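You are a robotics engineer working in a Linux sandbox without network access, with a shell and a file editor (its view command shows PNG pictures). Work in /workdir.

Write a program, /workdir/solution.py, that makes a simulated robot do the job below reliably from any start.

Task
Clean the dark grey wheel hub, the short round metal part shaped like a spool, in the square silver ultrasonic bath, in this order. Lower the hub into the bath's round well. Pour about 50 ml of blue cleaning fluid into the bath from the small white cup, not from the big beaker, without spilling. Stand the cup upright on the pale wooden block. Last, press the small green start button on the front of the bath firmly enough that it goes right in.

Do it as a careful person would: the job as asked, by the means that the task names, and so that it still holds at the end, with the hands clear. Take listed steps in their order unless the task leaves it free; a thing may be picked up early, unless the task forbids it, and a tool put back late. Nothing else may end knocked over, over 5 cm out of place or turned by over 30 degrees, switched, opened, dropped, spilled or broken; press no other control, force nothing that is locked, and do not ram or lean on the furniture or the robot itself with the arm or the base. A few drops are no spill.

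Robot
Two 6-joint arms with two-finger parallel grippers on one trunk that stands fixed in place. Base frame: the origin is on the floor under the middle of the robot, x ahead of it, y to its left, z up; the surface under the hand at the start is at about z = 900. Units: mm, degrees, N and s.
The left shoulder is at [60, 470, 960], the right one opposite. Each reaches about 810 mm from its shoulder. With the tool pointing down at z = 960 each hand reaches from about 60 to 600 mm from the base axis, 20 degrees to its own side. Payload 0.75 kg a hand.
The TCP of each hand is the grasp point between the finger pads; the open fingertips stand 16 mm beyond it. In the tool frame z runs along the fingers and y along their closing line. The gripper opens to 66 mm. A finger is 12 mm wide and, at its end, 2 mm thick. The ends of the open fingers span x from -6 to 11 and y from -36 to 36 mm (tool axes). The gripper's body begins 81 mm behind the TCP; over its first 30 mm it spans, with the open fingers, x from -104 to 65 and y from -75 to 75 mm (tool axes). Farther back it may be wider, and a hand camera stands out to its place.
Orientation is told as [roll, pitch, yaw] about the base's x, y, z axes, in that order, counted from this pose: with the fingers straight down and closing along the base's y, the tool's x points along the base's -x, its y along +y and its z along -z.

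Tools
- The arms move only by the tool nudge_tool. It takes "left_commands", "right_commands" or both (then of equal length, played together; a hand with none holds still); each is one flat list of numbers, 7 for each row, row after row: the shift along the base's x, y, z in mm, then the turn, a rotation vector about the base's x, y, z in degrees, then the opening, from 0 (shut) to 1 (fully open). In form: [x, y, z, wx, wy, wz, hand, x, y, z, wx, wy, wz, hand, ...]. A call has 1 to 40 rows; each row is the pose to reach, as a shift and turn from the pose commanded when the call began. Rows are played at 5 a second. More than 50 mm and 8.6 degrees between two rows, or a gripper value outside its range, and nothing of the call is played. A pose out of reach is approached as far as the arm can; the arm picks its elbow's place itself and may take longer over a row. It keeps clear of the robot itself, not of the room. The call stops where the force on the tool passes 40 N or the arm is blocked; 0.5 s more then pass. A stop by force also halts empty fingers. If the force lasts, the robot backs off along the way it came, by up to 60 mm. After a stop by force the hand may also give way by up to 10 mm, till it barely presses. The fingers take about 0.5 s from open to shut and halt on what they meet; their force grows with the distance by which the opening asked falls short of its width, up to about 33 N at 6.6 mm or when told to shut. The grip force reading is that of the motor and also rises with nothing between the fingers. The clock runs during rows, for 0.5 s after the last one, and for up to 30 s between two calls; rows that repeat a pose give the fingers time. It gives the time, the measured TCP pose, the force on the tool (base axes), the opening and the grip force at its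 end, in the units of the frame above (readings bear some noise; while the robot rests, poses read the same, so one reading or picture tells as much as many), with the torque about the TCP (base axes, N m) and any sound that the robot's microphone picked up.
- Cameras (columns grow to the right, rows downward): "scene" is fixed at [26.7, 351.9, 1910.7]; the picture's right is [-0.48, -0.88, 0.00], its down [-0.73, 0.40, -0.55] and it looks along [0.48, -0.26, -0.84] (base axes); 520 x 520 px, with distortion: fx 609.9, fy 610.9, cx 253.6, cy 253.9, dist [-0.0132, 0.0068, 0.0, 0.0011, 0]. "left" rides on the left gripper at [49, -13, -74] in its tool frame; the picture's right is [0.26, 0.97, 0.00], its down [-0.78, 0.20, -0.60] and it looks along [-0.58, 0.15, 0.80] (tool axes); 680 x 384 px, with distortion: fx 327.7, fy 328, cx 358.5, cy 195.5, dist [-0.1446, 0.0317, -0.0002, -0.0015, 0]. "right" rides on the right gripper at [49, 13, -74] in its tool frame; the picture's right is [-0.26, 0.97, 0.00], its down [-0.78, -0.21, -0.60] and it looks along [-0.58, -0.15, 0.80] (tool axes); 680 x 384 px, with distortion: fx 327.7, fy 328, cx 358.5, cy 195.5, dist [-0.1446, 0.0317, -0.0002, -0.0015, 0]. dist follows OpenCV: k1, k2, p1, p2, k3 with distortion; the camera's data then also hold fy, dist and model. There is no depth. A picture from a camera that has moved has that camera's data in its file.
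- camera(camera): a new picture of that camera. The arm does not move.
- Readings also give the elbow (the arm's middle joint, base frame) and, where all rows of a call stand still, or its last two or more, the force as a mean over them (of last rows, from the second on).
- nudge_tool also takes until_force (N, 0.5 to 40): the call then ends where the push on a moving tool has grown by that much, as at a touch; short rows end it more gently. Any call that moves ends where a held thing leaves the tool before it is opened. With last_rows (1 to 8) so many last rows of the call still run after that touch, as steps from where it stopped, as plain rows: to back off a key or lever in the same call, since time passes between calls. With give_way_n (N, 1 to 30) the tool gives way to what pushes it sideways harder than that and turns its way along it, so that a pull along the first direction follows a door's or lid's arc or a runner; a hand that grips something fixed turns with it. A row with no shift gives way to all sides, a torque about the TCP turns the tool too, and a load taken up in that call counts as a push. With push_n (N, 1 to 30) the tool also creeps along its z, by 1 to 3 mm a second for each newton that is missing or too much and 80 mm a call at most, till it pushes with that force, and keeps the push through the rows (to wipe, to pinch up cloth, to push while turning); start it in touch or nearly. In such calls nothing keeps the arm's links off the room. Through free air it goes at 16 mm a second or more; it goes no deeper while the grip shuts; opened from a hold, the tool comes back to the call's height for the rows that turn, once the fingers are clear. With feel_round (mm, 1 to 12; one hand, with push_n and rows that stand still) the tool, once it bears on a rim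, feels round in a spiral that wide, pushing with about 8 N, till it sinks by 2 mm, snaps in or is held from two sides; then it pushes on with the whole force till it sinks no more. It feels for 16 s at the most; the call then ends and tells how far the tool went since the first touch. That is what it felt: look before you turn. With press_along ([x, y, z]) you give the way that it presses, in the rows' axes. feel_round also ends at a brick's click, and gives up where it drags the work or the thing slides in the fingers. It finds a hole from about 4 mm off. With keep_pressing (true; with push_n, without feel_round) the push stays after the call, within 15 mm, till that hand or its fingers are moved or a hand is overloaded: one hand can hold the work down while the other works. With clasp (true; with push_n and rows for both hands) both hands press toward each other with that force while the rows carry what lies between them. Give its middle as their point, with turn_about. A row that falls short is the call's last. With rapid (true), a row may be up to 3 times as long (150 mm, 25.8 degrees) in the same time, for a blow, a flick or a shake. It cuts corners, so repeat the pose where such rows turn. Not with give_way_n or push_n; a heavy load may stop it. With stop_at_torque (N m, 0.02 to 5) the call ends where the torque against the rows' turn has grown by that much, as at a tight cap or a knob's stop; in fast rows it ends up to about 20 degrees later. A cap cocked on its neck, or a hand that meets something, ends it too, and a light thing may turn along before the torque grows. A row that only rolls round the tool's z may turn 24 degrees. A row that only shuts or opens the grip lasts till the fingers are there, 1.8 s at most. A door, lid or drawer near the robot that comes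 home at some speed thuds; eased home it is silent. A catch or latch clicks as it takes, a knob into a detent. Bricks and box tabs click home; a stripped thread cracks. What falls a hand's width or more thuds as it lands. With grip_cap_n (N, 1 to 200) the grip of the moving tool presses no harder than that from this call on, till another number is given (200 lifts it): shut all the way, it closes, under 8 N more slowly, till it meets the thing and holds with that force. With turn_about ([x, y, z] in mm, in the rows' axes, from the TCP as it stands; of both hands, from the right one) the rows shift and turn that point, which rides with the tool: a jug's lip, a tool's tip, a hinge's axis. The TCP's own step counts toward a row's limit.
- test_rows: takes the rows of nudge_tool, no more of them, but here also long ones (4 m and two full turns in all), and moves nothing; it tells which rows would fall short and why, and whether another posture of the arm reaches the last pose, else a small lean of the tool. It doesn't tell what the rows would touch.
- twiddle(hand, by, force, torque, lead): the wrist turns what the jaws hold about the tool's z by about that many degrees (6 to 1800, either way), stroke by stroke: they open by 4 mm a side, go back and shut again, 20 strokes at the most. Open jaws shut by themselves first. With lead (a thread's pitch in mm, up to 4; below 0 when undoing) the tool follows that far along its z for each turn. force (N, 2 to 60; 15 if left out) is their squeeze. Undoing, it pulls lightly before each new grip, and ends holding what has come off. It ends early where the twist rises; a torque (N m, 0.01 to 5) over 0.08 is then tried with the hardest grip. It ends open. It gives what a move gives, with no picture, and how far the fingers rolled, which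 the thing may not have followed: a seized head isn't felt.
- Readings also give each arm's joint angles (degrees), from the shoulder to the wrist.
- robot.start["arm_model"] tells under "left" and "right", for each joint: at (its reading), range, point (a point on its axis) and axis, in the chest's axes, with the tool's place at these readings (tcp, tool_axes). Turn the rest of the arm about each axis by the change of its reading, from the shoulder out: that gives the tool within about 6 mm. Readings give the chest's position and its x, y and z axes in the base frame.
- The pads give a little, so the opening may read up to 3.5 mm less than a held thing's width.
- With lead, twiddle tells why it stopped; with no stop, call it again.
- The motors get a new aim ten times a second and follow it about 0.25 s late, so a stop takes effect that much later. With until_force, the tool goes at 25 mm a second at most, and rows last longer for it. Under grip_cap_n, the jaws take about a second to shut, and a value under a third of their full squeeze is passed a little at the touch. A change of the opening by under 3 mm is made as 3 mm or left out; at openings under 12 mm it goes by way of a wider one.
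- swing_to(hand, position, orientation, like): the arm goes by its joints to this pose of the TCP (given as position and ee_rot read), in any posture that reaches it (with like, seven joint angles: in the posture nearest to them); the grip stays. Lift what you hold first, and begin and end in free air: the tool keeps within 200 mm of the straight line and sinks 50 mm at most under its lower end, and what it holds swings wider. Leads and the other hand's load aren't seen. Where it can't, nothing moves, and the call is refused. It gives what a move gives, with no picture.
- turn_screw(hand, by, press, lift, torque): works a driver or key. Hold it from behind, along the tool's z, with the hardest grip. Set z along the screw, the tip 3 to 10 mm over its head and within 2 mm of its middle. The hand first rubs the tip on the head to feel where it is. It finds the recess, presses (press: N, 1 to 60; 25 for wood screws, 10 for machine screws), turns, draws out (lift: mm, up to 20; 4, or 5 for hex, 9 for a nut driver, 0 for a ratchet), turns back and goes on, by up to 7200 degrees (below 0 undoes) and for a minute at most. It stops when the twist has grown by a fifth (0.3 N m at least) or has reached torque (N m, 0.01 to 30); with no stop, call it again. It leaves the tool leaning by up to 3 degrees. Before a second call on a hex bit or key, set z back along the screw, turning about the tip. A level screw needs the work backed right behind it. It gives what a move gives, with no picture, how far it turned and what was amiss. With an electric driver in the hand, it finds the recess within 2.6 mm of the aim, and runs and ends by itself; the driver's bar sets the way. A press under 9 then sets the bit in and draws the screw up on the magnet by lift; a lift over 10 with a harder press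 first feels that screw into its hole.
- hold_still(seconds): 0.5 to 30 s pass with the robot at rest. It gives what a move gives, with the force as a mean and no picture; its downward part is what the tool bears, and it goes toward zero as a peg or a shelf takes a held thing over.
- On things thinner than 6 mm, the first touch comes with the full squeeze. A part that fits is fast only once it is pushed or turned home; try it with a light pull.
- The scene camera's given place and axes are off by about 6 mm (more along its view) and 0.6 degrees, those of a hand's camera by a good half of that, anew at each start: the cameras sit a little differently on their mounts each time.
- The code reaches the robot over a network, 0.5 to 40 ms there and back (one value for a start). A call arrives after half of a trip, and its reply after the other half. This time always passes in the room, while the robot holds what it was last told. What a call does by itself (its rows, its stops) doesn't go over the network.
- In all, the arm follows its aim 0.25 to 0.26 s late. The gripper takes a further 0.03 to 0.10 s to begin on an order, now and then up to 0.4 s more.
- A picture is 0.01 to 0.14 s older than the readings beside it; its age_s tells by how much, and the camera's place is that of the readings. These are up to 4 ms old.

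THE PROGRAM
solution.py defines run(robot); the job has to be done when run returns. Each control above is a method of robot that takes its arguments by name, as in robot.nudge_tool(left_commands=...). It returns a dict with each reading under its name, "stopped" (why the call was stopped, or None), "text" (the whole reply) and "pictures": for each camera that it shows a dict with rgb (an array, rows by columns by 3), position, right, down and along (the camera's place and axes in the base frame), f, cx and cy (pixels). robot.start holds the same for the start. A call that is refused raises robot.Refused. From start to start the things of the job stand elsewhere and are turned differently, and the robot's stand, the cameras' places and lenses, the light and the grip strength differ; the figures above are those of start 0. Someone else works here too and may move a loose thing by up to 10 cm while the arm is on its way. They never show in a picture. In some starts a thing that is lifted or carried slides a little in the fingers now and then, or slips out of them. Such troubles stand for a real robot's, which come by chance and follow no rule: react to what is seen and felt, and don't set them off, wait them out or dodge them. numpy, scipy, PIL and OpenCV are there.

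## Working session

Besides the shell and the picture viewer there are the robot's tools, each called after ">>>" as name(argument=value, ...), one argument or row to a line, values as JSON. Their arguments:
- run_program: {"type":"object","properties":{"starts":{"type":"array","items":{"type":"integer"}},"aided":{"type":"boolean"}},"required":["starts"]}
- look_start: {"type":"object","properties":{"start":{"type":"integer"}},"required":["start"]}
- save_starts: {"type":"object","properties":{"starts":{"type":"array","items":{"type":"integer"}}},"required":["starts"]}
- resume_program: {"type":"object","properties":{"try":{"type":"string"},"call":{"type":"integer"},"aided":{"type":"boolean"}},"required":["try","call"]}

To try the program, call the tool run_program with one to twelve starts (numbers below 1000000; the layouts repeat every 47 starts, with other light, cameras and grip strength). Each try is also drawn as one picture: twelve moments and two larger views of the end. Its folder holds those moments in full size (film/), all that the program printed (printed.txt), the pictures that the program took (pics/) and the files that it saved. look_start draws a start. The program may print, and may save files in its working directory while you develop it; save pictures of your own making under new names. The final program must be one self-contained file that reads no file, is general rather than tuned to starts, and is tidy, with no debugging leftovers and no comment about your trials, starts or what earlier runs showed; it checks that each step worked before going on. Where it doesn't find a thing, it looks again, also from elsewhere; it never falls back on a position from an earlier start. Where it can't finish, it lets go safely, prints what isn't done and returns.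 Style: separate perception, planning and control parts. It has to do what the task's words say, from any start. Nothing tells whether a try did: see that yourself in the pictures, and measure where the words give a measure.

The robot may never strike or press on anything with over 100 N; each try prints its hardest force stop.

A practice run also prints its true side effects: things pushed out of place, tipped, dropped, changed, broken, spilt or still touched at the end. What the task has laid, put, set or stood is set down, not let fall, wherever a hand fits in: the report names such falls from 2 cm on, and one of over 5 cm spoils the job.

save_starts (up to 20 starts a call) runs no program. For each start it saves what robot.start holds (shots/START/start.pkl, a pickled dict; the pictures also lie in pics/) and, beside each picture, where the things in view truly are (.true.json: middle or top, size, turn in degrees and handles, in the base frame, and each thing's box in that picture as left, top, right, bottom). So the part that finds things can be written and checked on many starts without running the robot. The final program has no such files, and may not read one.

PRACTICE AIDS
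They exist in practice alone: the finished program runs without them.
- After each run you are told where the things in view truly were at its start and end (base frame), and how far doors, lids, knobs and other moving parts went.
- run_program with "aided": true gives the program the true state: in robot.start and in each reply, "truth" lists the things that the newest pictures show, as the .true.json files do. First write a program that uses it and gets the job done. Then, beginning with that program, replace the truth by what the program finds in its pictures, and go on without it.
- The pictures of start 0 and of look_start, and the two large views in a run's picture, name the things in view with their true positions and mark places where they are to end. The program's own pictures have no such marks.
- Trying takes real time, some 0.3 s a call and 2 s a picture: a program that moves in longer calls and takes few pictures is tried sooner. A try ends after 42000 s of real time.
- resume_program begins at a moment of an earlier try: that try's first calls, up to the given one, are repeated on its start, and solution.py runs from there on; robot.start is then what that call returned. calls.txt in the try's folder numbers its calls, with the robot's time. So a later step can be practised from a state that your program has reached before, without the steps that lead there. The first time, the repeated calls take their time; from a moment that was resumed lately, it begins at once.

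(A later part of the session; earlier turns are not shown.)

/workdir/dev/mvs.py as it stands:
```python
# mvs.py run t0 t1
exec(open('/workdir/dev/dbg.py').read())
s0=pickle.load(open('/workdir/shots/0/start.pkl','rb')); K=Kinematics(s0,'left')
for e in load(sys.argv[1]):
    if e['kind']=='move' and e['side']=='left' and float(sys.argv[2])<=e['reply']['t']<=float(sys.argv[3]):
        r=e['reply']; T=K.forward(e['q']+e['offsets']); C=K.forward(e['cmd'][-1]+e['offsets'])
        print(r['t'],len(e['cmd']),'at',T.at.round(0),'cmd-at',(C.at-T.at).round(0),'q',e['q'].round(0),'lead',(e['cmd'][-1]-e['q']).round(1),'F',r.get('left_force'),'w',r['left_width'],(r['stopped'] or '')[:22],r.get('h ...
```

```bash
cd /workdir && grep -n "!!\|SETBACK" runs/023_start*/out.txt | cut -c1-170; python3 dev/mvs.py 23.6 95 150 | cut -c1-220; sed -n 14,32p runs/023_start2/out.txt | cut -c1-200
```

```text
runs/023_start2/out.txt:20:SETBACK 23.3 the hub is no longer where it was
runs/023_start6/out.txt:34:  !! 43.7 {'stopped': 'stopped in row 3 (left hand): the force on the tool passed its limit at 40 N (the readings are from after the stop); the
runs/023_start6/out.txt:35:  !! 45.9 {'stopped': 'stopped in row 5 (left hand): the force on the tool passed its limit at 40 N (the readings are from after the stop); the
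runs/023_start6/out.txt:39:  !! 54.2 {'stopped': 'stopped in row 8 (left hand): the force on the tool passed its limit at 40 N (the readings are from after the stop); the
97.9 35 at [ 562.  103. 1161.] cmd-at [-2. -2. 11.] q [ -31.   25.   50.  -19.   54. -148.] lead [-0.1 -0.8  0.2 -0.8 -1.2  0.6] F [-21.9, 14.4, -13.2] w 58.6  
105.3 34 at [ 621.   61. 1100.] cmd-at [-1. -0. 15.] q [ -31.   48.   22.  -18.   59. -150.] lead [-0.  -1.2  0.3 -0.5 -1.   0.3] F [-22.3, 13.1, -7.6] w 58.6  
108.6 12 at [ 648.   41. 1077.] cmd-at [-3.  0. 24.] q [ -39.   49.   27.   15.   43. -154.] lead [-0.2 -1.2 -1.1  0.3  0.2 -0.2] F [-17.5, 16.2, -9.5] w 58.6  
109.7 2 at [ 644.   43. 1114.] cmd-at [-6.  4. 32.] q [ -39.   49.   23.   15.   46. -154.] lead [-0.2 -3.6  2.3  0.9 -1.9 -0.8] F [3.7, -1.8, -2.5] w 58.6  
110.9 3 at [ 646.   42. 1097.] cmd-at [-2.  0.  8.] q [ -39.   50.   24.   15.   45. -154.] lead [-0.1 -1.7  2.2  0.5 -1.3 -0.5] F [5.4, -4.2, 7.2] w 58.6  
112.4 5 at [ 648.   41. 1078.] cmd-at [-3.  3. 23.] q [ -39.   50.   26.   15.   44. -154.] lead [ 0.  -2.   0.5  0.2 -0.5 -0.2] F [-20.8, 18.0, -11.2] w 58.6  
113.3 2 at [ 648.   41. 1092.] cmd-at [-5.  2. 28.] q [ -39.   50.   24.   15.   45. -153.] lead [-0.2 -2.5  0.7  0.6 -0.7 -0.4] F [-15.8, 14.9, -11.0] w 58.6  
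119.4 27 at [ 615.   63. 1131.] cmd-at [-9.  5. 41.] q [ -39.   37.   40.   15.   44. -113.] lead [-0.2 -3.4  0.3  0.1 -0.7 -0.3] F [-3.4, 3.7, -11.2] w 58.2  
125.5 27 at [ 382. -111. 1134.] cmd-at [ 1. -1.  6.] q [ -58.   30.   51.  -14.   41. -159.] lead [ 0.1  0.  -0.6 -0.2 -0.4 -0.1] F [-3.5, 5.9, 0.8] w 58.2  
131.4 27 at [ 429. -187.  999.] cmd-at [-2.  0. 14.] q [ -58.   61.   20.  -13.   41. -160.] lead [-0.1 -2.1  2.2 -0.5 -1.5  0.6] F [-14.7, 23.3, -2.7] w 58.2  
132.9 4 at [ 429. -187.  956.] cmd-at [3. 1. 7.] q [ -58.   60.   28.  -16.   35. -158.] lead [ 0.3  0.4 -1.9  0.3  1.4 -0.4] F [18.9, -27.8, 9.2] w 57.9  
134.4 5 at [ 432. -188.  955.] cmd-at [0. 1. 3.] q [ -58.   61.   27.  -16.   36. -157.] lead [ 0.1 -0.5  0.6 -0.1 -0.3 -0.1] F [-19.1, 24.9, 1.6] w 57.9  
137.1 10 at [ 413. -139.  986.] cmd-at [ 2.  3. 39.] q [ -57.   55.   26.   -8.   58. -164.] lead [ 0.3 -2.8 -0.6 -0.2 -0.1  0. ] F [17.8, -26.5, 3.7] w 65.9  
145.5 39 at [431.  19. 983.] cmd-at [ 2. -2.  1.] q [-63.  25.  87.  65.  42. -90.] lead [ 0.1  0.3 -0.5  0.4 -0.2  0.1] F [2.1, -3.8, 6.4] w 65.9  
147.7 8 at [486.  -6. 942.] cmd-at [12.  4. 13.] q [-59.  38.  74.  63.  40. -83.] lead [ 1.2 -0.4 -1.1  0.4 -0.2  0.3] F [-21.1, 18.8, 0.3] w 0.0  click
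149.3 5 at [445.  14. 960.] cmd-at [-2. -1. 26.] q [-62.  30.  83.  64.  43. -86.] lead [-0.4 -2.3 -0.2  0.5  0.5 -0.4] F [12.6, -18.2, -2.9] w 0.0  
     offsets [-0.  -0.1 -0.3 -0.5  0.7 -1. ] now [299.8 139.2 898.1] 0.2 doubt [ 0.6  0.5  0.9  0.6  0.6 20. ]
 p7 left cup  at [485.9  -9.6 900.2] lean 0.9 sup 0.87 view 1.00 true [496.0, -6.0, 935.0] err [-10.  -4.   0.]
  fluid 107.91221539259682
     offsets [-0.  -0.1 -0.4 -0.7  1.  -0.9] now [484.   -9.4 899.1] 0.6 doubt [ 2.   1.8  1.1  0.7  0.9 20. ]
 p8 left hub  at [301.4 118.6 918. ] lean 1.6 sup 0.18 view 0.94 true [259.0, 96.0, 922.0] err [42. 23. 18.]
Setback: the hub is no longer where it was
SETBACK 23.3 the hub is no longer where it was
 p9 left bath  at [666.7 182.4 899.3] lean 0.3 sup 0.91 view 0.50 true [670.0, 187.0, 970.0] err [-3. -5. -1.]
     offsets [-0.  -0.1 -0.4 -0.7  0.9 -1.1] now [667.3 181.4 900. ] 0.1 doubt [0.6 0.3 0.5 0.2 0.2 0.4]
 p10 right bath note at [650.9 189.9 879.6] lean 1.7 sup 0.85 view 0.77 true [670.0, 187.0, 970.0] err [-19.   3. -20.]
 p11 left hub  at [253.4  93.6 899.5] lean 0.4 sup 0.77 view 0.60 true [259.0, 96.0, 922.0] err [-6. -2. -1.]
     offsets [-0.  -0.2 -0.5 -0.5  1.1 -1.2] now [253.9  95.  899.5] 0.2 doubt [ 0.5  0.8  1.3  0.7  0.7 20. ]
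 p12 left cup  at [487.3  -8.2 900.2] lean 0.9 sup 0.89 view 1.00 true [496.0, -6.0, 935.0] err [-9. -2.  0.]
  fluid 100.67359530295698
     offsets [ 0.  -0.2 -0.5 -0.7  1.4 -1.1] now [485.4  -7.9 899. ] 0.6 doubt [ 1.7  1.5  1.   0.6  0.8 20. ]
 p13 left hub  at [256.5  97.6 898.2] lean 0.3 sup 0.86 view 0.72 true [259.0, 96.0, 922.0] err [-2.  2. -2.]
     offsets [ 0.  -0.2 -0.6 -0.7  1.2 -1.2] now [257.1  96.2 899.5] 0.1 doubt [ 0.4  0.4  0.5  0.5  0.5 20. ]
 p14 left hub  at [257.7  96.4 899.8] lean 0.2 sup 0.81 view 0.77 true [259.0, 96.0, 922.0] err [-1.  0. -0.]
     offsets [ 0.  -0.2 -0.6 -0.7  1.2 -1.1] now [257.9  96.3 899.9] 0.1 doubt [ 0.2  0.2  0.2  0.4  0.5 20. ]
```

View /workdir/runs/023_start15/film.png

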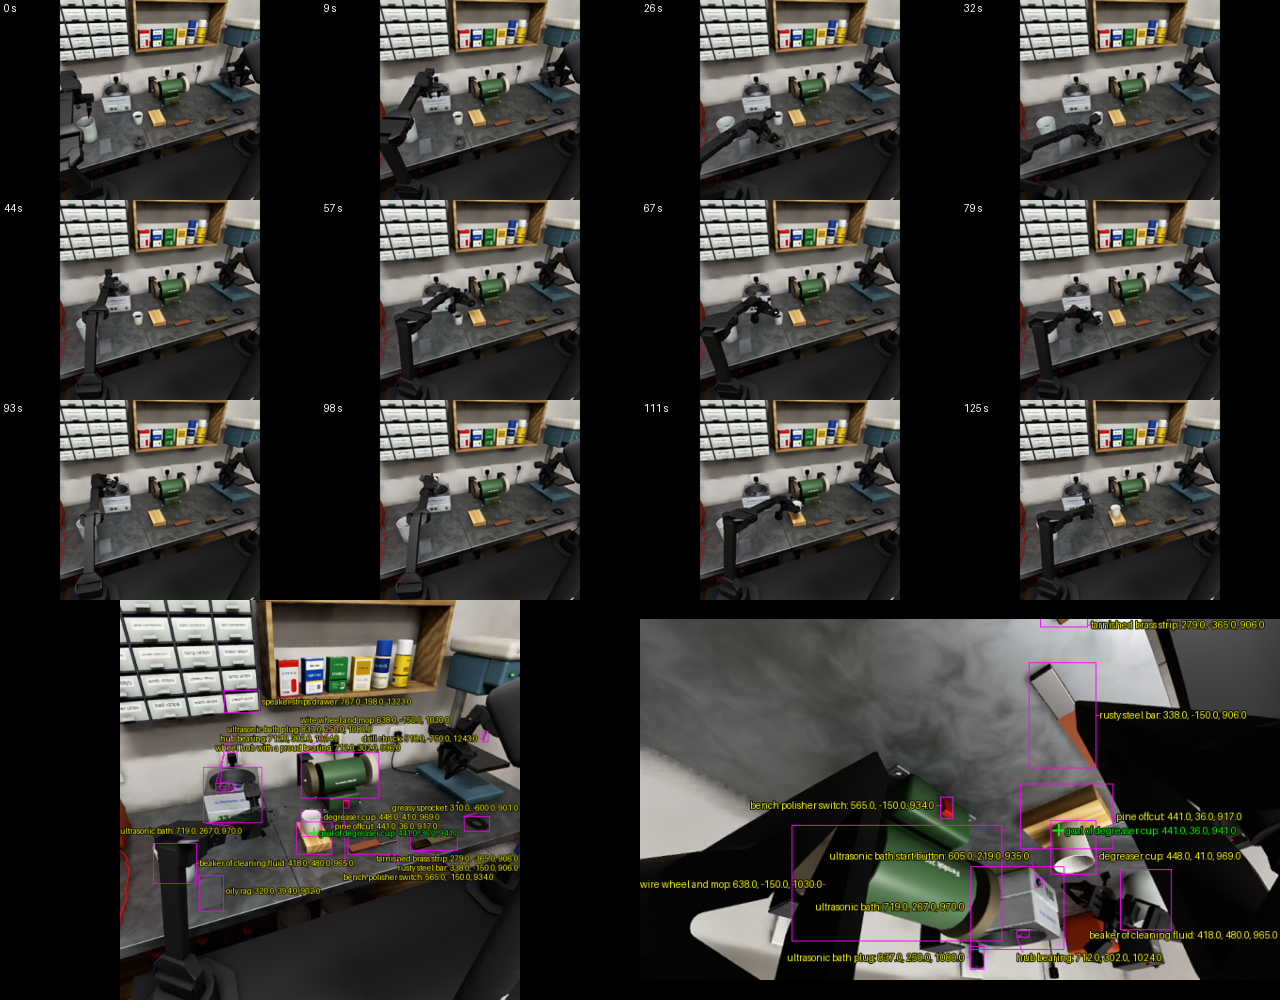

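```bash
cd /workdir && for s in 15 0 22 6 26 2 7 34; do echo "== $s"; awk '/CHECKPOINT/{f=1} f' runs/023_start$s/out.txt | grep -B0 "cup lean\|LEFT\|grip" | cut -c1-110; grep -B2 CHECKPOINT runs/023_start$s/out.txt | grep fluid; done; grep -h "  cup lean" runs/02[012]_start*/out.txt | grep -v fluid | tr '\n' ' '
```

```text
== 15
     grip [-2.3  7.3 28.1] tilt 43.9 width 58.1 t 92.5 pinch 0.0
  fluid 97.0 cup lean 4.3 ('true', 2)
--
     grip [-3.   6.8 27.5] tilt 44.3 width 58.1 t 103.1 pinch 0.0
  cup lean 28.1 ('true', 26)
--
     grip [-3.3  6.6 27. ] tilt 45.5 width 58.1 t 111.0 pinch 0.0
  fluid 52.0 cup lean 1.2 ('true', 1)
LEFT 52.0 poured 44.9 t 111.0
  fluid 96.9 cup lean 1.5 ('true', 1)
== 0
     grip [-3.4  7.1 19.5] tilt 43.2 width 56.8 t 103.6 pinch 0.0
  fluid 92.0 cup lean 5.9 ('true', 6)
--
     grip [-4.   6.5 18.9] tilt 43.7 width 56.8 t 115.5 pinch 0.0
  cup lean 30.1 ('true', 30)
--
     grip [-3.9  7.1 17.7] tilt 41.1 width 56.0 t 126.2 pinch 0.0
  fluid 39.8 cup lean 3.2 ('true', 4)
LEFT 39.8 poured 52.2 t 126.2
  fluid 88.4 cup lean 1.1 ('true', 1)
== 22
     grip [-7.3  3.  25.2] tilt 45.7 width 58.0 t 119.1 pinch 0.0
  fluid 95.0 cup lean 0.8 ('true', 1)
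--
     grip [-7.5  3.6 25.8] tilt 45.0 width 58.0 t 124.5 pinch 0.0
  cup lean 28.4 ('true', 29)
--
     grip [-7.2  3.  25.3] tilt 44.9 width 57.7 t 130.1 pinch 0.0
  fluid 44.3 cup lean 0.9 ('true', 1)
LEFT 44.3 poured 50.7 t 130.1
  fluid 94.6 cup lean 1.1 ('true', 1)
== 6
     grip [-1.3  7.  26.8] tilt 42.3 width 58.6 t 105.3 pinch 0.0
  fluid 70.2 cup lean 11.7 ('true', 10)
--
     grip [-2.2  6.5 26.1] tilt 42.9 width 58.6 t 113.3 pinch 0.0
  cup lean 37.5 ('true', 36)
--
     grip [-2.3  6.5 25.9] tilt 44.2 width 58.2 t 131.4 pinch 0.0
  fluid 22.1 cup lean 14.5 ('true', 14)
LEFT 22.1 poured 48.1 t 131.4
  fluid 69.6 cup lean 1.9 ('true', 1)
== 26
     grip [-7.9  3.4 25.2] tilt 45.2 width 58.5 t 106.7 pinch 0.0
  fluid 82.7 cup lean 1.1 ('true', 2)
--
     grip [-9.3  5.4 25.8] tilt 41.6 width 58.5 t 119.1 pinch 0.0
  cup lean 33.4 ('true', 34)
--
     grip [-7.8  3.8 25.3] tilt 44.0 width 58.5 t 125.0 pinch 0.0
  fluid 26.6 cup lean 0.7 ('true', 2)
LEFT 26.6 poured 56.1 t 125.0
  fluid 82.1 cup lean 0.9 ('true', 1)
== 2
     grip [-7.   3.5 25.3] tilt 44.1 width 58.2 t 117.1 pinch 0.0
  fluid 71.8 cup lean 0.3 ('true', 2)
--
     grip [-7.   3.5 25.2] tilt 44.2 width 58.2 t 120.8 pinch 0.0
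  cup lean 35.4 ('true', 37)
--
     grip [-6.7  3.9 25.8] tilt 43.1 width 58.0 t 127.0 pinch 0.0
  fluid 18.0 cup lean 1.6 ('true', 2)
LEFT 18.0 poured 53.8 t 127.0
  fluid 72.5 cup lean 2.8 ('true', 1)
== 7
     grip [-6.7  3.7 26.5] tilt 45.7 width 58.0 t 101.5 pinch 0.0
  fluid 94.6 cup lean 1.5 ('true', 2)
--
     grip [-6.7  4.5 27.2] tilt 44.9 width 58.0 t 106.2 pinch 0.0
  cup lean 28.8 ('true', 29)
--
     grip [-6.8  3.6 26.5] tilt 45.6 width 57.7 t 112.3 pinch 0.0
  fluid 46.8 cup lean 1.0 ('true', 2)
LEFT 46.8 poured 47.8 t 112.3
  fluid 93.4 cup lean 0.9 ('true', 1)
== 34
     grip [-8.3  2.4 25.5] tilt 45.4 width 57.5 t 86.8 pinch 0.0
  fluid 74.6 cup lean 9.4 ('true', 10)
--
     grip [-6.5 -2.  29.2] tilt 49.6 width 57.5 t 90.4 pinch 0.0
  cup lean 27.8 ('true', 35)
--
     grip [-8.8  2.5 22.3] tilt 43.4 width 56.7 t 97.0 pinch 0.0
  fluid 17.3 cup lean 8.2 ('true', 10)
LEFT 17.3 poured 57.3 t 97.0
  fluid 73.9 cup lean 0.7 ('true', 0)
  cup lean 36.3 ('true', 37)   cup lean 32.3 ('true', 30)   cup lean 31.1 ('true', 35)   cup lean 28.6 ('true', 29)   cup lean 31.0 ('true', 32)   cup lean 35.5 ('true', 41)   cup lean 28.7 ('true', 27)   cup lean 27.3 ('true', 28)   cup lean 30.1 ('true', 30)   cup lean 39.7 ('true', 37)   cup lean 28.0 ('true', 28)   cup lean 37.0 ('true', 35)   cup lean 36.0 ('true', 35)   cup lean 27.5 ('true', 28) 
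```

```bash
cd /workdir && cat src/b_percep.py | sed -n 1,490p | awk '/^def locate_held/{f=1} f'
```

```text
def locate_held(view, shape, tool, grip):
    """A sighting of a thing in the hand, which may have slid down or swung about the fingers' closing line."""
    believed, best = tool @ grip.inverse(), None
    slides = itertools.product((0, 5, 10, 15, 20, -5, -10), (0, 9, -9, 18, -18, 27, -27))
    for drop, swing in sorted(slides, key=lambda slide: math.hypot(slide[0], slide[1] / 2)):
        guess = believed.nudged(np.r_[-drop * UP, swing * tool.axes[:, 1]], grip.at)
        sighting = refine(view, shape, guess, HELD_SPREAD, 4 * view.scale(guess.place(shape.pivot)))
        if best is None or sighting.support > best.support + 0.03:
            best = sighting
        if best.support > SURELY_SEEN - 0.1:
            break
    return best


# ----------------------------------------------------------------------------
# Perception: the hand in its own camera
# ----------------------------------------------------------------------------

FULL_OPENING = 66.0
FINGER_TIP_X, FINGER_TIP_Z = (-2.0, 8.5), 16.0
# Corners of a finger in the tool frame, with y counted from its tip's inner face.
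FINGER_BLADE = np.array([[-2, 0, 16], [8.5, 0, 16], [8.5, 2.5, 16], [-19.5, 4.6, -35], [21, 4.6, -35],
                         [21.5, 19, -35], [-19.5, 19, -35]], float)
FINGER_ROOT = np.array([[x, y, z] for y in (1.5, 34.0) for x, z in ((24.5, -38), (29, -48), (29, -62), (-26, -52))])


def finger_points(corners, side, opening):
    return (corners + [0, opening / 2, 0]) * [1, side, 1]


def fingers_outline(opening):
    corners = np.array([[-19.5, 5.0, -35], [-2, 0.4, 16], [8.5, 0.4, 16], [8, 2.3, 16], [17, 13, -20]])
    edges = []
    for side in (1, -1):
        a, b, c, d, e = finger_points(corners, side, opening)
        edge = np.vstack([line(a, b, DARK, 24), line(b, c, DARK, 7), line(d, e, DARK, 20)])
        edges.append(reversed_edge(edge) if side > 0 else edge)
    return np.vstack(edges)


def true_mount(view, tool, opening):
    """Where the camera truly sits on the hand, judged by the open fingers; None if they are unclear."""
    outline, pivot = fingers_outline(opening), tool.local(view.pose.at)
    starts = [tool.shifted(tool.axes @ shift) for shift in np.vstack([np.zeros(3), 5 * np.eye(3), -5 * np.eye(3)])]
    best = max((fit(view, lambda eye: outline, pivot, start, (6, 6, 6, 0.35, 0.35, 0.35), 14) for start in starts),
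               key=lambda sighting: sighting.support)
    return best.pose.inverse() @ view.pose if best.support > 0.55 else None


def hide_fingers(view, tool, opening):
    for side in (1, -1):
        for corners in (FINGER_BLADE, FINGER_ROOT):
            view.hide(tool.place(finger_points(corners, side, opening)))
    view.free = cv2.erode(view.free, np.ones((7, 7), np.uint8))


# ----------------------------------------------------------------------------
# Perception: the fluid in the cup
# ----------------------------------------------------------------------------

def cup_bore(z):
    """The cup's inner radius at a height."""
    return CUP_FOOT_RADIUS - CUP_WALL + (CUP_RIM_RADIUS - CUP_FOOT_RADIUS) * z / CUP_HEIGHT


def cup_lining():
    """Points that cover the inside of the cup."""
    wall = [ring(cup_bore(z), z, 0, 120)[:, :3] for z in np.arange(CUP_FLOOR + 0.5, CUP_HEIGHT - 1, 0.5)]
    floor = [ring(r, CUP_FLOOR, 0, int(4 * r) + 1)[:, :3] for r in np.arange(0.5, cup_bore(0), 1.0)]
    return np.vstack(wall + floor)


def fluid_volume(up, level):
    """The ml in the cup below the plane up . point = level, in the cup's frame."""
    slices = np.linspace(CUP_FLOOR, CUP_HEIGHT, 137)
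    z = (slices[1:] + slices[:-1]) / 2
    radius = cup_bore(z)
    chord = np.clip((level - up[2] * z) / max(length(up[:2]), 1e-6) / radius, -1, 1)
    areas = radius ** 2 * (np.pi - np.arccos(chord) + chord * np.sqrt(1 - chord ** 2))
    return float(areas.sum() * (slices[1] - slices[0]) / 1000)


def volume_kept(tilt):
    """The ml that stay in the cup at this tilt."""
    up = about_y(-tilt) @ UP
    return fluid_volume(up, up @ [cup_bore(CUP_HEIGHT), 0, CUP_HEIGHT])


def tilt_keeping(volume):
    tilts = np.arange(95.0, 0.0, -1.0)
    return float(np.interp(volume, [volume_kept(tilt) + 1e-6 * (95 - tilt) for tilt in tilts], tilts))


def measure_fluid(view, cup):
    """The ml below the level that parts the cup's blue inside from its white inside; None if that is hidden."""
    points, up = cup_lining(), cup.axes[2]
    pixels = view.project(cup.place(points))
    seen = view.shows(pixels) & (passes_at(points, cup.local(view.pose.at), CUP_HEIGHT) < cup_bore(CUP_HEIGHT) - 2)
    if seen.sum() < 500:
        return None
    heights, red = points[seen] @ up, view.sample(pixels[seen])[:, 0]
    wet = np.clip((0.55 - red / max(np.percentile(red, 85), 80.0)) / 0.3, 0, 1)
    order = np.argsort(heights)
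    return fluid_volume(up, heights[order][np.cumsum(wet[order] - 0.5).argmax()])
```

```bash
cd /workdir && awk '/^def locate_held/{exit} 1' src/b_percep.py | sed -n '75,400p'; grep "cup held" runs/023_start34/out.txt runs/023_start26/out.txt | cut -c1-150; cat dev/t_held.py dev/show.py
```

```text
# origin is the middle of its foot.
# ----------------------------------------------------------------------------

def ring(radius, z, mix, count=36):
    angles = (np.arange(count) + 0.5) * 2 * np.pi / count
    c, s, one = np.cos(angles), np.sin(angles), np.ones(count)
    return np.c_[radius * c, radius * s, z * one, -s, c, 0 * one, mix * one]


def line(start, end, mix, count):
    start, end = np.array(start, float), np.array(end, float)
    shares = (np.arange(count)[:, None] + 1.0) / (count + 1)
    return np.c_[start + shares * (end - start), np.tile(unit(end - start), (count, 1)), np.full(count, mix)]


def reversed_edge(edge):
    return edge * [1, 1, 1, -1, -1, -1, 1]


def facing(edge, eye, taper=0.0):
    """Which samples of a ring lie on the side of a cone that faces the eye."""
    normals = np.c_[unit(edge[:, :2]), np.full(len(edge), -taper)]
    return ((eye - edge[:, :3]) * normals).sum(1) > 0


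def cone_sides(foot_radius, foot_z, top_radius, top_z, eye, mix, count):
    """The two straight edges that a cone shows."""
    radius_at_eye = foot_radius + (top_radius - foot_radius) * (eye[2] - foot_z) / (top_z - foot_z)
    if radius_at_eye >= length(eye[:2]):
        return np.zeros((0, 7))
    half = math.degrees(math.acos(max(radius_at_eye / length(eye[:2]), -1.0)))
    right, left = (about_z(bearing_of(eye) + a)[:, 0] for a in (half, -half))
    return np.vstack([line(right * foot_radius + UP * foot_z, right * top_radius + UP * top_z, mix, count),
                      line(left * top_radius + UP * top_z, left * foot_radius + UP * foot_z, mix, count)])


def passes_at(points, eye, z):
    """How far from the axis the sight lines of points cross a height; inf if they do not."""
    share = (z - points[:, 2]) / np.maximum(eye[2] - points[:, 2], 1e-6)
    radius = np.linalg.norm(points[:, :2] + share[:, None] * (eye[:2] - points[:, :2]), axis=1)
    return np.where((share > 1e-6) & (share < 1), radius, np.inf)


def hub_outline(eye):
    flange, under = ring(HUB_RADIUS, 42.0, EITHER, 48), ring(HUB_RADIUS, 38.0, EITHER)
    foot = ring(HUB_RADIUS, 4.0, EITHER)
    shoulder, seat = ring(22.0, HUB_SHOULDER_Z, EITHER, 24), ring(BEARING_RADIUS, HUB_SHOULDER_Z, EITHER, 20)
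    outline = np.vstack([
        flange, under[facing(under, eye)], foot, shoulder[facing(shoulder, eye)], seat[facing(seat, eye)],
        cone_sides(21.0, 6.0, 21.0, 36.0, eye, EITHER, 5),
        ring(BEARING_RADIUS, HUB_TOP_Z, EITHER, 20), ring(13.3, HUB_TOP_Z, DARK, 24),
        ring(9.2, HUB_TOP_Z, BRIGHT, 14), ring(6.5, HUB_TOP_Z, DARK, 16)])
    for radius, z in ((21.0, 14), (21.0, 26), (HUB_RADIUS, 38), (HUB_RADIUS, 42), (22.0, HUB_SHOULDER_Z),
                      (BEARING_RADIUS, 50), (BEARING_RADIUS, HUB_TOP_Z)):
        outline = outline[passes_at(outline, eye, z) > radius - 0.3]
    return outline


def vessel_outline(eye, foot_radius, rim_radius, height):
    taper = (rim_radius - foot_radius) / height
    rim, foot = ring(rim_radius, height, BRIGHT, 72), ring(foot_radius, 0.0, EITHER)
    near = facing(rim, eye, taper)
    rim[near, 6] = EITHER
    return np.vstack([rim[~near], rim[near][::2], foot[facing(foot, eye, taper)],
                      cone_sides(foot_radius, 0.0, rim_radius, height, eye, EITHER, 12)])


def cup_outline(eye):
    return vessel_outline(eye, CUP_FOOT_RADIUS, CUP_RIM_RADIUS, CUP_HEIGHT)


def beaker_outline(eye):
    return vessel_outline(eye, BEAKER_FOOT_RADIUS, BEAKER_RIM_RADIUS, BEAKER_HEIGHT)


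def box_sides(half, eye):
    """For each side of a box, counter-clockwise from the -x side: its two foot corners and if it shows."""
    corners = np.array([[-1, 1, 0], [-1, -1, 0], [1, -1, 0], [1, 1, 0]]) * [half[0], half[1], 0.0]
    pairs = zip(corners, np.roll(corners, -1, 0))
    return [(a, b, np.dot(eye - a, np.cross(b - a, UP)) > 0) for a, b in pairs]


def block_outline(eye):
    sides, top, edges = box_sides(BLOCK_HALF, eye), UP * BLOCK_HEIGHT, []
    for k, (a, b, shows) in enumerate(sides):
        count = int(length(b - a) / 7)
        edges.append(line(a + top, b + top, BRIGHT if shows else WOOD, count))
        if shows:
            edges.append(line(a, b, WOOD, count // 2))
        if shows != sides[k - 1][2]:
            edges.append(line(a + top, a, WOOD, 3) if shows else line(a, a + top, WOOD, 3))
    return np.vstack(edges)


def button_outline(eye):
    """In the bath's frame."""
    seat = Pose(np.r_[PANEL_X, BUTTON[1:]], about_y(-90))
    eye, proud = seat.local(eye), PANEL_X - BUTTON[0] - 1
    face, foot = ring(BUTTON_RADIUS - 0.3, proud, GREEN, 24), ring(BUTTON_RADIUS, 0.0, GREEN, 24)
    outline = np.vstack([face[~facing(face, eye)], foot[facing(foot, eye)]])
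    return np.c_[seat.place(outline[:, :3]), outline[:, 3:6] @ seat.axes.T, outline[:, 6]]


def bath_outline(eye):
    """The bath's front faces its own -x."""
    sides, top, edges = box_sides((BATH_HALF, BATH_HALF), eye), UP * BATH_TOP_Z, []
    above = eye[2] > BATH_HEIGHT + 10
    if above:
        floor = ring(WELL_FLOOR_RADIUS, WELL_FLOOR_Z, EITHER, 30)
        edges += [ring(WELL_RADIUS, BATH_HEIGHT, EITHER, 48), floor[passes_at(floor, eye, BATH_HEIGHT) < WELL_RADIUS - 3]]
    for k, (a, b, shows) in enumerate(sides):
        if shows or above:
            edges.append(line(a + top, b + top, DARK if k == 0 and shows and above else EITHER, 20 if k == 0 else 12))
        if shows or sides[k - 1][2]:
            edges.append(line(a + top / 2, a + top, EITHER, 6))
    if sides[0][2]:
        (right, left), (low, high) = DISPLAY_Y, DISPLAY_Z
        corners = [(PANEL_X, y, z) for y, z in ((left, low), (right, low), (right, high), (left, high))]
        edges += [line(corners[k - 1], corners[k], GREEN, 8 if k % 2 else 4) for k in range(4)]
        edges += [line((PANEL_X + 1.5, BATH_HALF, 5.5), (PANEL_X + 1.5, -BATH_HALF, 5.5), BRIGHT, 14), button_outline(eye)]
    return np.vstack(edges)


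def colours_at(view, pose, points):
    pixels = view.project(pose.place(points))
    return view.sample(pixels[view.shows(pixels)])


def any_looks(view, pose):
    return 1.0


def front_first(view, pose):
    """The bath's square top fits four ways round; its front is the side toward the robot."""
    return float(-52 < bearing_of(pose.axes[:, 0]) < 36)


def wood_colour(view, pose):
    """How much of the block's top is pale yellow."""
    shares = np.linspace(-0.85, 0.85, 7)
    points = [(x * BLOCK_HALF[0], y * BLOCK_HALF[1], BLOCK_HEIGHT) for x in shares for y in shares]
    red, green, blue = colours_at(view, pose, points).T
    return float(np.mean((blue < 0.85 * red) & (green > 0.66 * red) & (red > 110))) if len(red) else 0.0


def white_rim(radius, height):
    def share(view, pose):
        colours = colours_at(view, pose, ring(radius - 1.5, height - 0.5, BRIGHT)[:, :3])
        white = (colours.min(1) > 0.7 * colours.max(1)) & (colours.max(1) > 80)
        return float(white.mean()) if len(white) else 0.0
    return share


@dataclass(frozen=True)
class Shape:
    name: str
    outline: object
    height: float
    grain: float  # step of the search for it
    likeness: object = any_looks  # from 0 to 1, by what the outline does not tell
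    yaws: tuple = (0.0,)

    @property
    def pivot(self):
        return UP * self.height


HUB = Shape("hub", hub_outline, HUB_TOP_Z, 3.0)
CUP = Shape("cup", cup_outline, CUP_HEIGHT, 5.0, white_rim(CUP_RIM_RADIUS, CUP_HEIGHT))
BEAKER = Shape("beaker", beaker_outline, BEAKER_HEIGHT, 7.0, white_rim(BEAKER_RIM_RADIUS, BEAKER_HEIGHT))
BLOCK = Shape("block", block_outline, BLOCK_HEIGHT, 9.0, wood_colour, tuple(range(0, 180, 10)))
BATH = Shape("bath", bath_outline, BATH_HEIGHT, 9.0, front_first, tuple(range(-48, 31, 6)))


# ----------------------------------------------------------------------------
# Perception: finding and fitting
# ----------------------------------------------------------------------------

@dataclass(frozen=True)
class Sighting:
    pose: Pose
    support: float = 0.0  # share of the outline in view that has an edge under it
    in_view: float = 0.0  # share of the outline that the picture can show
    doubt: np.ndarray = None  # how far the pose may be off in each of its six freedoms

    @property
    def evidence(self):
        return self.support * math.sqrt(self.in_view)


def trace(view, pose, outline):
    """The outline's pixels and its inward normals there."""
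    pixels = view.project(pose.place(outline[:, :3]))
    along = unit(view.project(pose.place(outline[:, :3] + 0.1 * outline[:, 3:6])) - pixels)
    return pixels, np.c_[along[:, 1], -along[:, 0]]


def nearest_edges(view, pixels, normals, mixes, reach):
    """Along each normal, the offset in pixels and the strength of the likeliest edge."""
    steps = np.arange(-math.ceil(reach) - 1, math.ceil(reach) + 1.1, 0.5)
    places = pixels[:, None] + steps[None, :, None] * normals[:, None]
    colours = view.sample(places)
    tones = (colours * MIXES[mixes][:, None]).sum(2) / (colours.mean((1, 2))[:, None] + NOISE_FLOOR)
    slopes = (tones[:, 4:] - tones[:, :-4]) / 2
    slopes[mixes == EITHER] = np.abs(slopes[mixes == EITHER])
    steps = steps[2:-2]
    peaks = np.zeros_like(slopes, bool)
    peaks[:, 1:-1] = (slopes[:, 1:-1] >= slopes[:, :-2]) & (slopes[:, 1:-1] > slopes[:, 2:])
    peaks &= view.shows(places[:, 2:-2])
    merit = np.sqrt(np.maximum(slopes, 0)) * peaks * np.exp(-(steps / reach) ** 2)
    best, rows = np.clip(merit.argmax(1), 1, len(steps) - 2), np.arange(len(pixels))
    before, at, after = (slopes[rows, best + k] for k in (-1, 0, 1))
    fraction = np.clip(0.5 * (after - before) / np.maximum(2 * at - before - after, 1e-6), -0.5, 0.5)
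    return steps[best] + 0.5 * fraction, np.where(merit.max(1) > 0, at, 0.0)


def fit(view, outline_of, pivot, guess, spread, reach):
    """Moves a pose till its outline lies on the picture's edges.

    spread is how far the guess may be off in each of its six freedoms (mm and
    degrees), reach how far from the outline edges are looked for at first (pixels).
    """
    six, spread = np.zeros(6), np.array(spread, float)
    for span in [max(reach * 0.7 ** k, 2.0) for k in range(8)]:
        pose = guess.nudged(six, pivot)
        outline = outline_of(pose.local(view.pose.at))
        pixels, normals = trace(view, pose, outline)
        shown = view.shows(pixels)
        if shown.sum() < 12:
            return Sighting(pose, doubt=spread)
        outline, pixels, normals = outline[shown], pixels[shown], normals[shown]
        offsets, strengths = nearest_edges(view, pixels, normals, outline[:, 6].astype(int), span)
        slopes = np.stack([((view.project(guess.nudged(six + 0.05 * step, pivot).place(outline[:, :3])) - pixels)
                            * normals).sum(1) / 0.05 for step in np.eye(6)], 1)
        trust, change = np.clip(strengths / FAINT_EDGE - 0.5, 0, 1.5), np.zeros(6)
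        for width in (span, span / 2, span / 3, span / 3):
            weights = 0.3 * trust / (1 + ((offsets - slopes @ change) / width) ** 2) ** 2
            covariance = np.linalg.inv((slopes.T * weights) @ slopes + np.diag(spread ** -2))
            change = covariance @ ((slopes.T * weights) @ offsets - six * spread ** -2)
        six += change
    tolerance = np.clip(0.35 * view.scale(pose.place(pivot)), 1.0, 1.6)
    hits = (np.abs(offsets - slopes @ change) < tolerance) * np.clip(strengths / FAINT_EDGE - 0.5, 0, 1)
    return Sighting(guess.nudged(six, pivot), float(hits.mean()), float(shown.mean()), np.sqrt(np.diag(covariance)))


def candidates(view, shape, low, high, heights, yaws, count):
    """The upright poses in a rectangle whose outlines best follow the picture's edges."""
    blur = max(0.4 * shape.grain * view.scale(np.r_[(low + high) / 2, heights[0] + shape.height]), 0.5)
    fields = {}
    tile = int(100 / shape.grain)
    xs, ys = (np.arange(a, b + 1, shape.grain) for a, b in zip(low, high))
    scores = np.zeros((len(heights), len(yaws), len(xs), len(ys)), np.float32)
    for h, w, i, j in np.ndindex(len(heights), len(yaws), -(-len(xs) // tile), -(-len(ys) // tile)):
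        part = (slice(i * tile, (i + 1) * tile), slice(j * tile, (j + 1) * tile))
        grid = np.stack(np.meshgrid(xs[part[0]], ys[part[1]], [heights[h]], indexing="ij"), -1)[:, :, 0]
        middle = standing(*grid.mean((0, 1)), yaws[w])
        outline = shape.outline(middle.local(view.pose.at))[::2]
        normals = trace(view, middle, outline)[1] @ [1, -1j]
        rows, columns = view.index(view.project(grid[:, :, None] + outline[:, :3] @ middle.axes.T))
        for mix in np.unique(outline[:, 6]).astype(int):
            if mix not in fields:
                fields[mix] = view.edge_directions(mix, blur)
            chosen = outline[:, 6] == mix
            agreement = fields[mix][rows[..., chosen], columns[..., chosen]] * normals[chosen]
            merit = (agreement ** 2).real if mix == EITHER else agreement.real
            scores[h, w, part[0], part[1]] += merit.sum(2) / len(outline)
    poses = []
    for _ in range(count):
        h, w, i, j = np.unravel_index(scores.argmax(), scores.shape)
        poses.append(standing(xs[i], ys[j], heights[h], yaws[w]))
        scores[:, :, max(i - 2, 0):i + 3, max(j - 2, 0):j + 3] = -1
    return poses


SCENE_SPREAD = (50, 50, 1.5, 0.3, 0.3, 20)
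HAND_SPREAD = (50, 50, 12, 3, 3, 20)
HELD_SPREAD = (4, 4, 4, 5, 5, 0.1)
SEEN, SURELY_SEEN = 0.45, 0.8  # bounds for a sighting's support


def refine(view, shape, guess, spread, reach):
    sighting = fit(view, shape.outline, shape.pivot, guess, spread, reach)
    return replace(sighting, support=sighting.support * min(1.0, shape.likeness(view, sighting.pose) / 0.8))


def search(view, shape, low, high, heights, spread, yaws=None):
    """The best sighting of a thing that stands in a rectangle at one of these heights."""
    guesses = candidates(view, shape, np.array(low, float), np.array(high, float), heights, yaws or shape.yaws, 6)
    sightings = [refine(view, shape, guess, spread, 1.5 + 1.2 * shape.grain * view.scale(guess.place(shape.pivot)))
                 for guess in guesses]
    return best_seen(sightings)


def best_seen(sightings):
    return max(sightings, key=lambda sighting: sighting.evidence)


def locate(view, shape, believed, around, spread, yaws=None):
    """A sighting of a standing thing where it is believed to be or, failing that, within some mm of there."""
    sighting = refine(view, shape, believed, spread, 2 + 6 * view.scale(believed.place(shape.pivot)))
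    if sighting.support > SURELY_SEEN and sighting.pose.lean < 3.0:
        return sighting
    heights = believed.at[2] + (np.array([0.0, -1.5, 1.5]) * spread[2] if spread[2] > 5 else np.zeros(1))
    return best_seen([sighting, search(view, shape, believed.at[:2] - around, believed.at[:2] + around, heights, spread, yaws)])


runs/023_start34/out.txt: p25 left cup held at [412.5 136.6 927.5] lean 0.7 sup 0.94 view 0.50 true [404.0, 134.0, 963.0] err [ 9.  3. -0.]
runs/023_start34/out.txt: p26 left cup held at [412.5 136.6 927.5] lean 0.7 sup 0.94 view 0.50 true [404.0, 134.0, 963.0] err [ 9.  3. -0.]
runs/023_start34/out.txt: p27 left cup held at [ 708.4  184.  1074.8] lean 9.4 sup 0.88 view 0.49 true [693.0, 183.0, 1106.0] err [15.  1. 11.]
runs/023_start34/out.txt: p30 left cup held at [ 730.7  164.1 1065.1] lean 27.8 sup 0.68 view 0.65 true [723.0, 173.0, 1098.0] err [ 8. -9. 19.]
runs/023_start34/out.txt: p31 left cup held at [407.8 -99.4 983.1] lean 8.2 sup 0.88 view 0.49 true [397.0, -98.0, 1016.0] err [11. -1.  9.]
runs/023_start26/out.txt: p26 left cup held at [483.   71.2 921.7] lean 0.8 sup 0.87 view 0.43 true [500.0, 79.0, 958.0] err [-17.  -8.  -0.]
runs/023_start26/out.txt: p27 left cup held at [483.   71.2 921.7] lean 0.9 sup 0.87 view 0.43 true [500.0, 79.0, 958.0] err [-17.  -8.  -0.]
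runs/023_start26/out.txt: p28 left cup held at [ 640.4  130.1 1082.9] lean 1.1 sup 0.93 view 0.42 true [651.0, 139.0, 1117.0] err [-11.  -9.   3.]
runs/023_start26/out.txt: p31 left cup held at [ 671.9  100.2 1071.7] lean 33.4 sup 0.74 view 0.43 true [680.0, 131.0, 1100.0] err [ -8. -31.  21.]
runs/023_start26/out.txt: p32 left cup held at [348.2 -87.2 992.6] lean 0.7 sup 0.81 view 0.43 true [368.0, -80.0, 1028.0] err [-20.  -7.   2.]
exec(open('/workdir/dev/dbg.py').read())
import re
for run in sys.argv[1:]:
  for d in sorted(glob.glob('/workdir/runs/%03d_start%s'%(int(run.split('.')[0]),run.split('.')[1] if '.' in run else '*'))):
    grip=None; last=None; o=[]
    for k,e in enumerate(pics(d)):
        for name,at,axes,sup,inv,note in e['fits']:
            if e['camera']!='left': continue
            tool=Pose(*e['tool'])
            if note=='' and name in('hub','cup'): grip=Pose(at,axes).inverse()@tool
            if note=='held':
                v=view_of(e); t0=time.time(); s=locate_held(v,SH[name],tool,grip); dt=time.time()-t0
                g=s.pose.inverse()@tool
                T={t['name']:t for t in e['truth'] or []}.get(N[name],{})
                c=s.pose.place(UP*(35 if name=='cup' else 22.5))
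                o.append('%s%d[s%.2f z%.1f a%.0f dz%.0f l%.0f/%s %.1fs]'%(name[0],k,s.support,g.at[2],180-g.lean,c[2]-T.get('centre',[0,0,0])[2],s.pose.lean,T.get('tilt'),dt))
                if s.support>SEEN: grip=g
    print(d.split('/')[-1],' '.join(o),flush=True)
# show.py run cols scale idx...   (idx like 3 or run:3)
exec(open('/workdir/dev/dbg.py').read())
run=sys.argv[1]; ims=[]
for a in sys.argv[4:]:
    r,i=a.split(':') if ':' in a else (run,a)
    e=pics(r)[int(i)]; v=view_of(e); im=(255*(v.rgb[...,::-1]/255)**.8).astype('uint8')
    for name,at,axes,*_ in {f[0]:f for f in e['fits']}.values(): im=draw(v,SH[name].outline,Pose(at,axes),crop=False,im=im)
    if im.shape[0]>384: im=cv2.resize(im,(384,384),interpolation=cv2.INTER_AREA)
    im=np.ascontiguousarray(im); cv2.putText(im,a,(5,20),0,.7,(0,255,255),2); ims.append(im)
sheet(ims,int(sys.argv[2]),scale=float(sys.argv[3]))
```

```bash
cd /workdir && python3 dev/show.py 23.34 2 1 27 30 23.26:28 23.26:31
```

```text
(no output)
```

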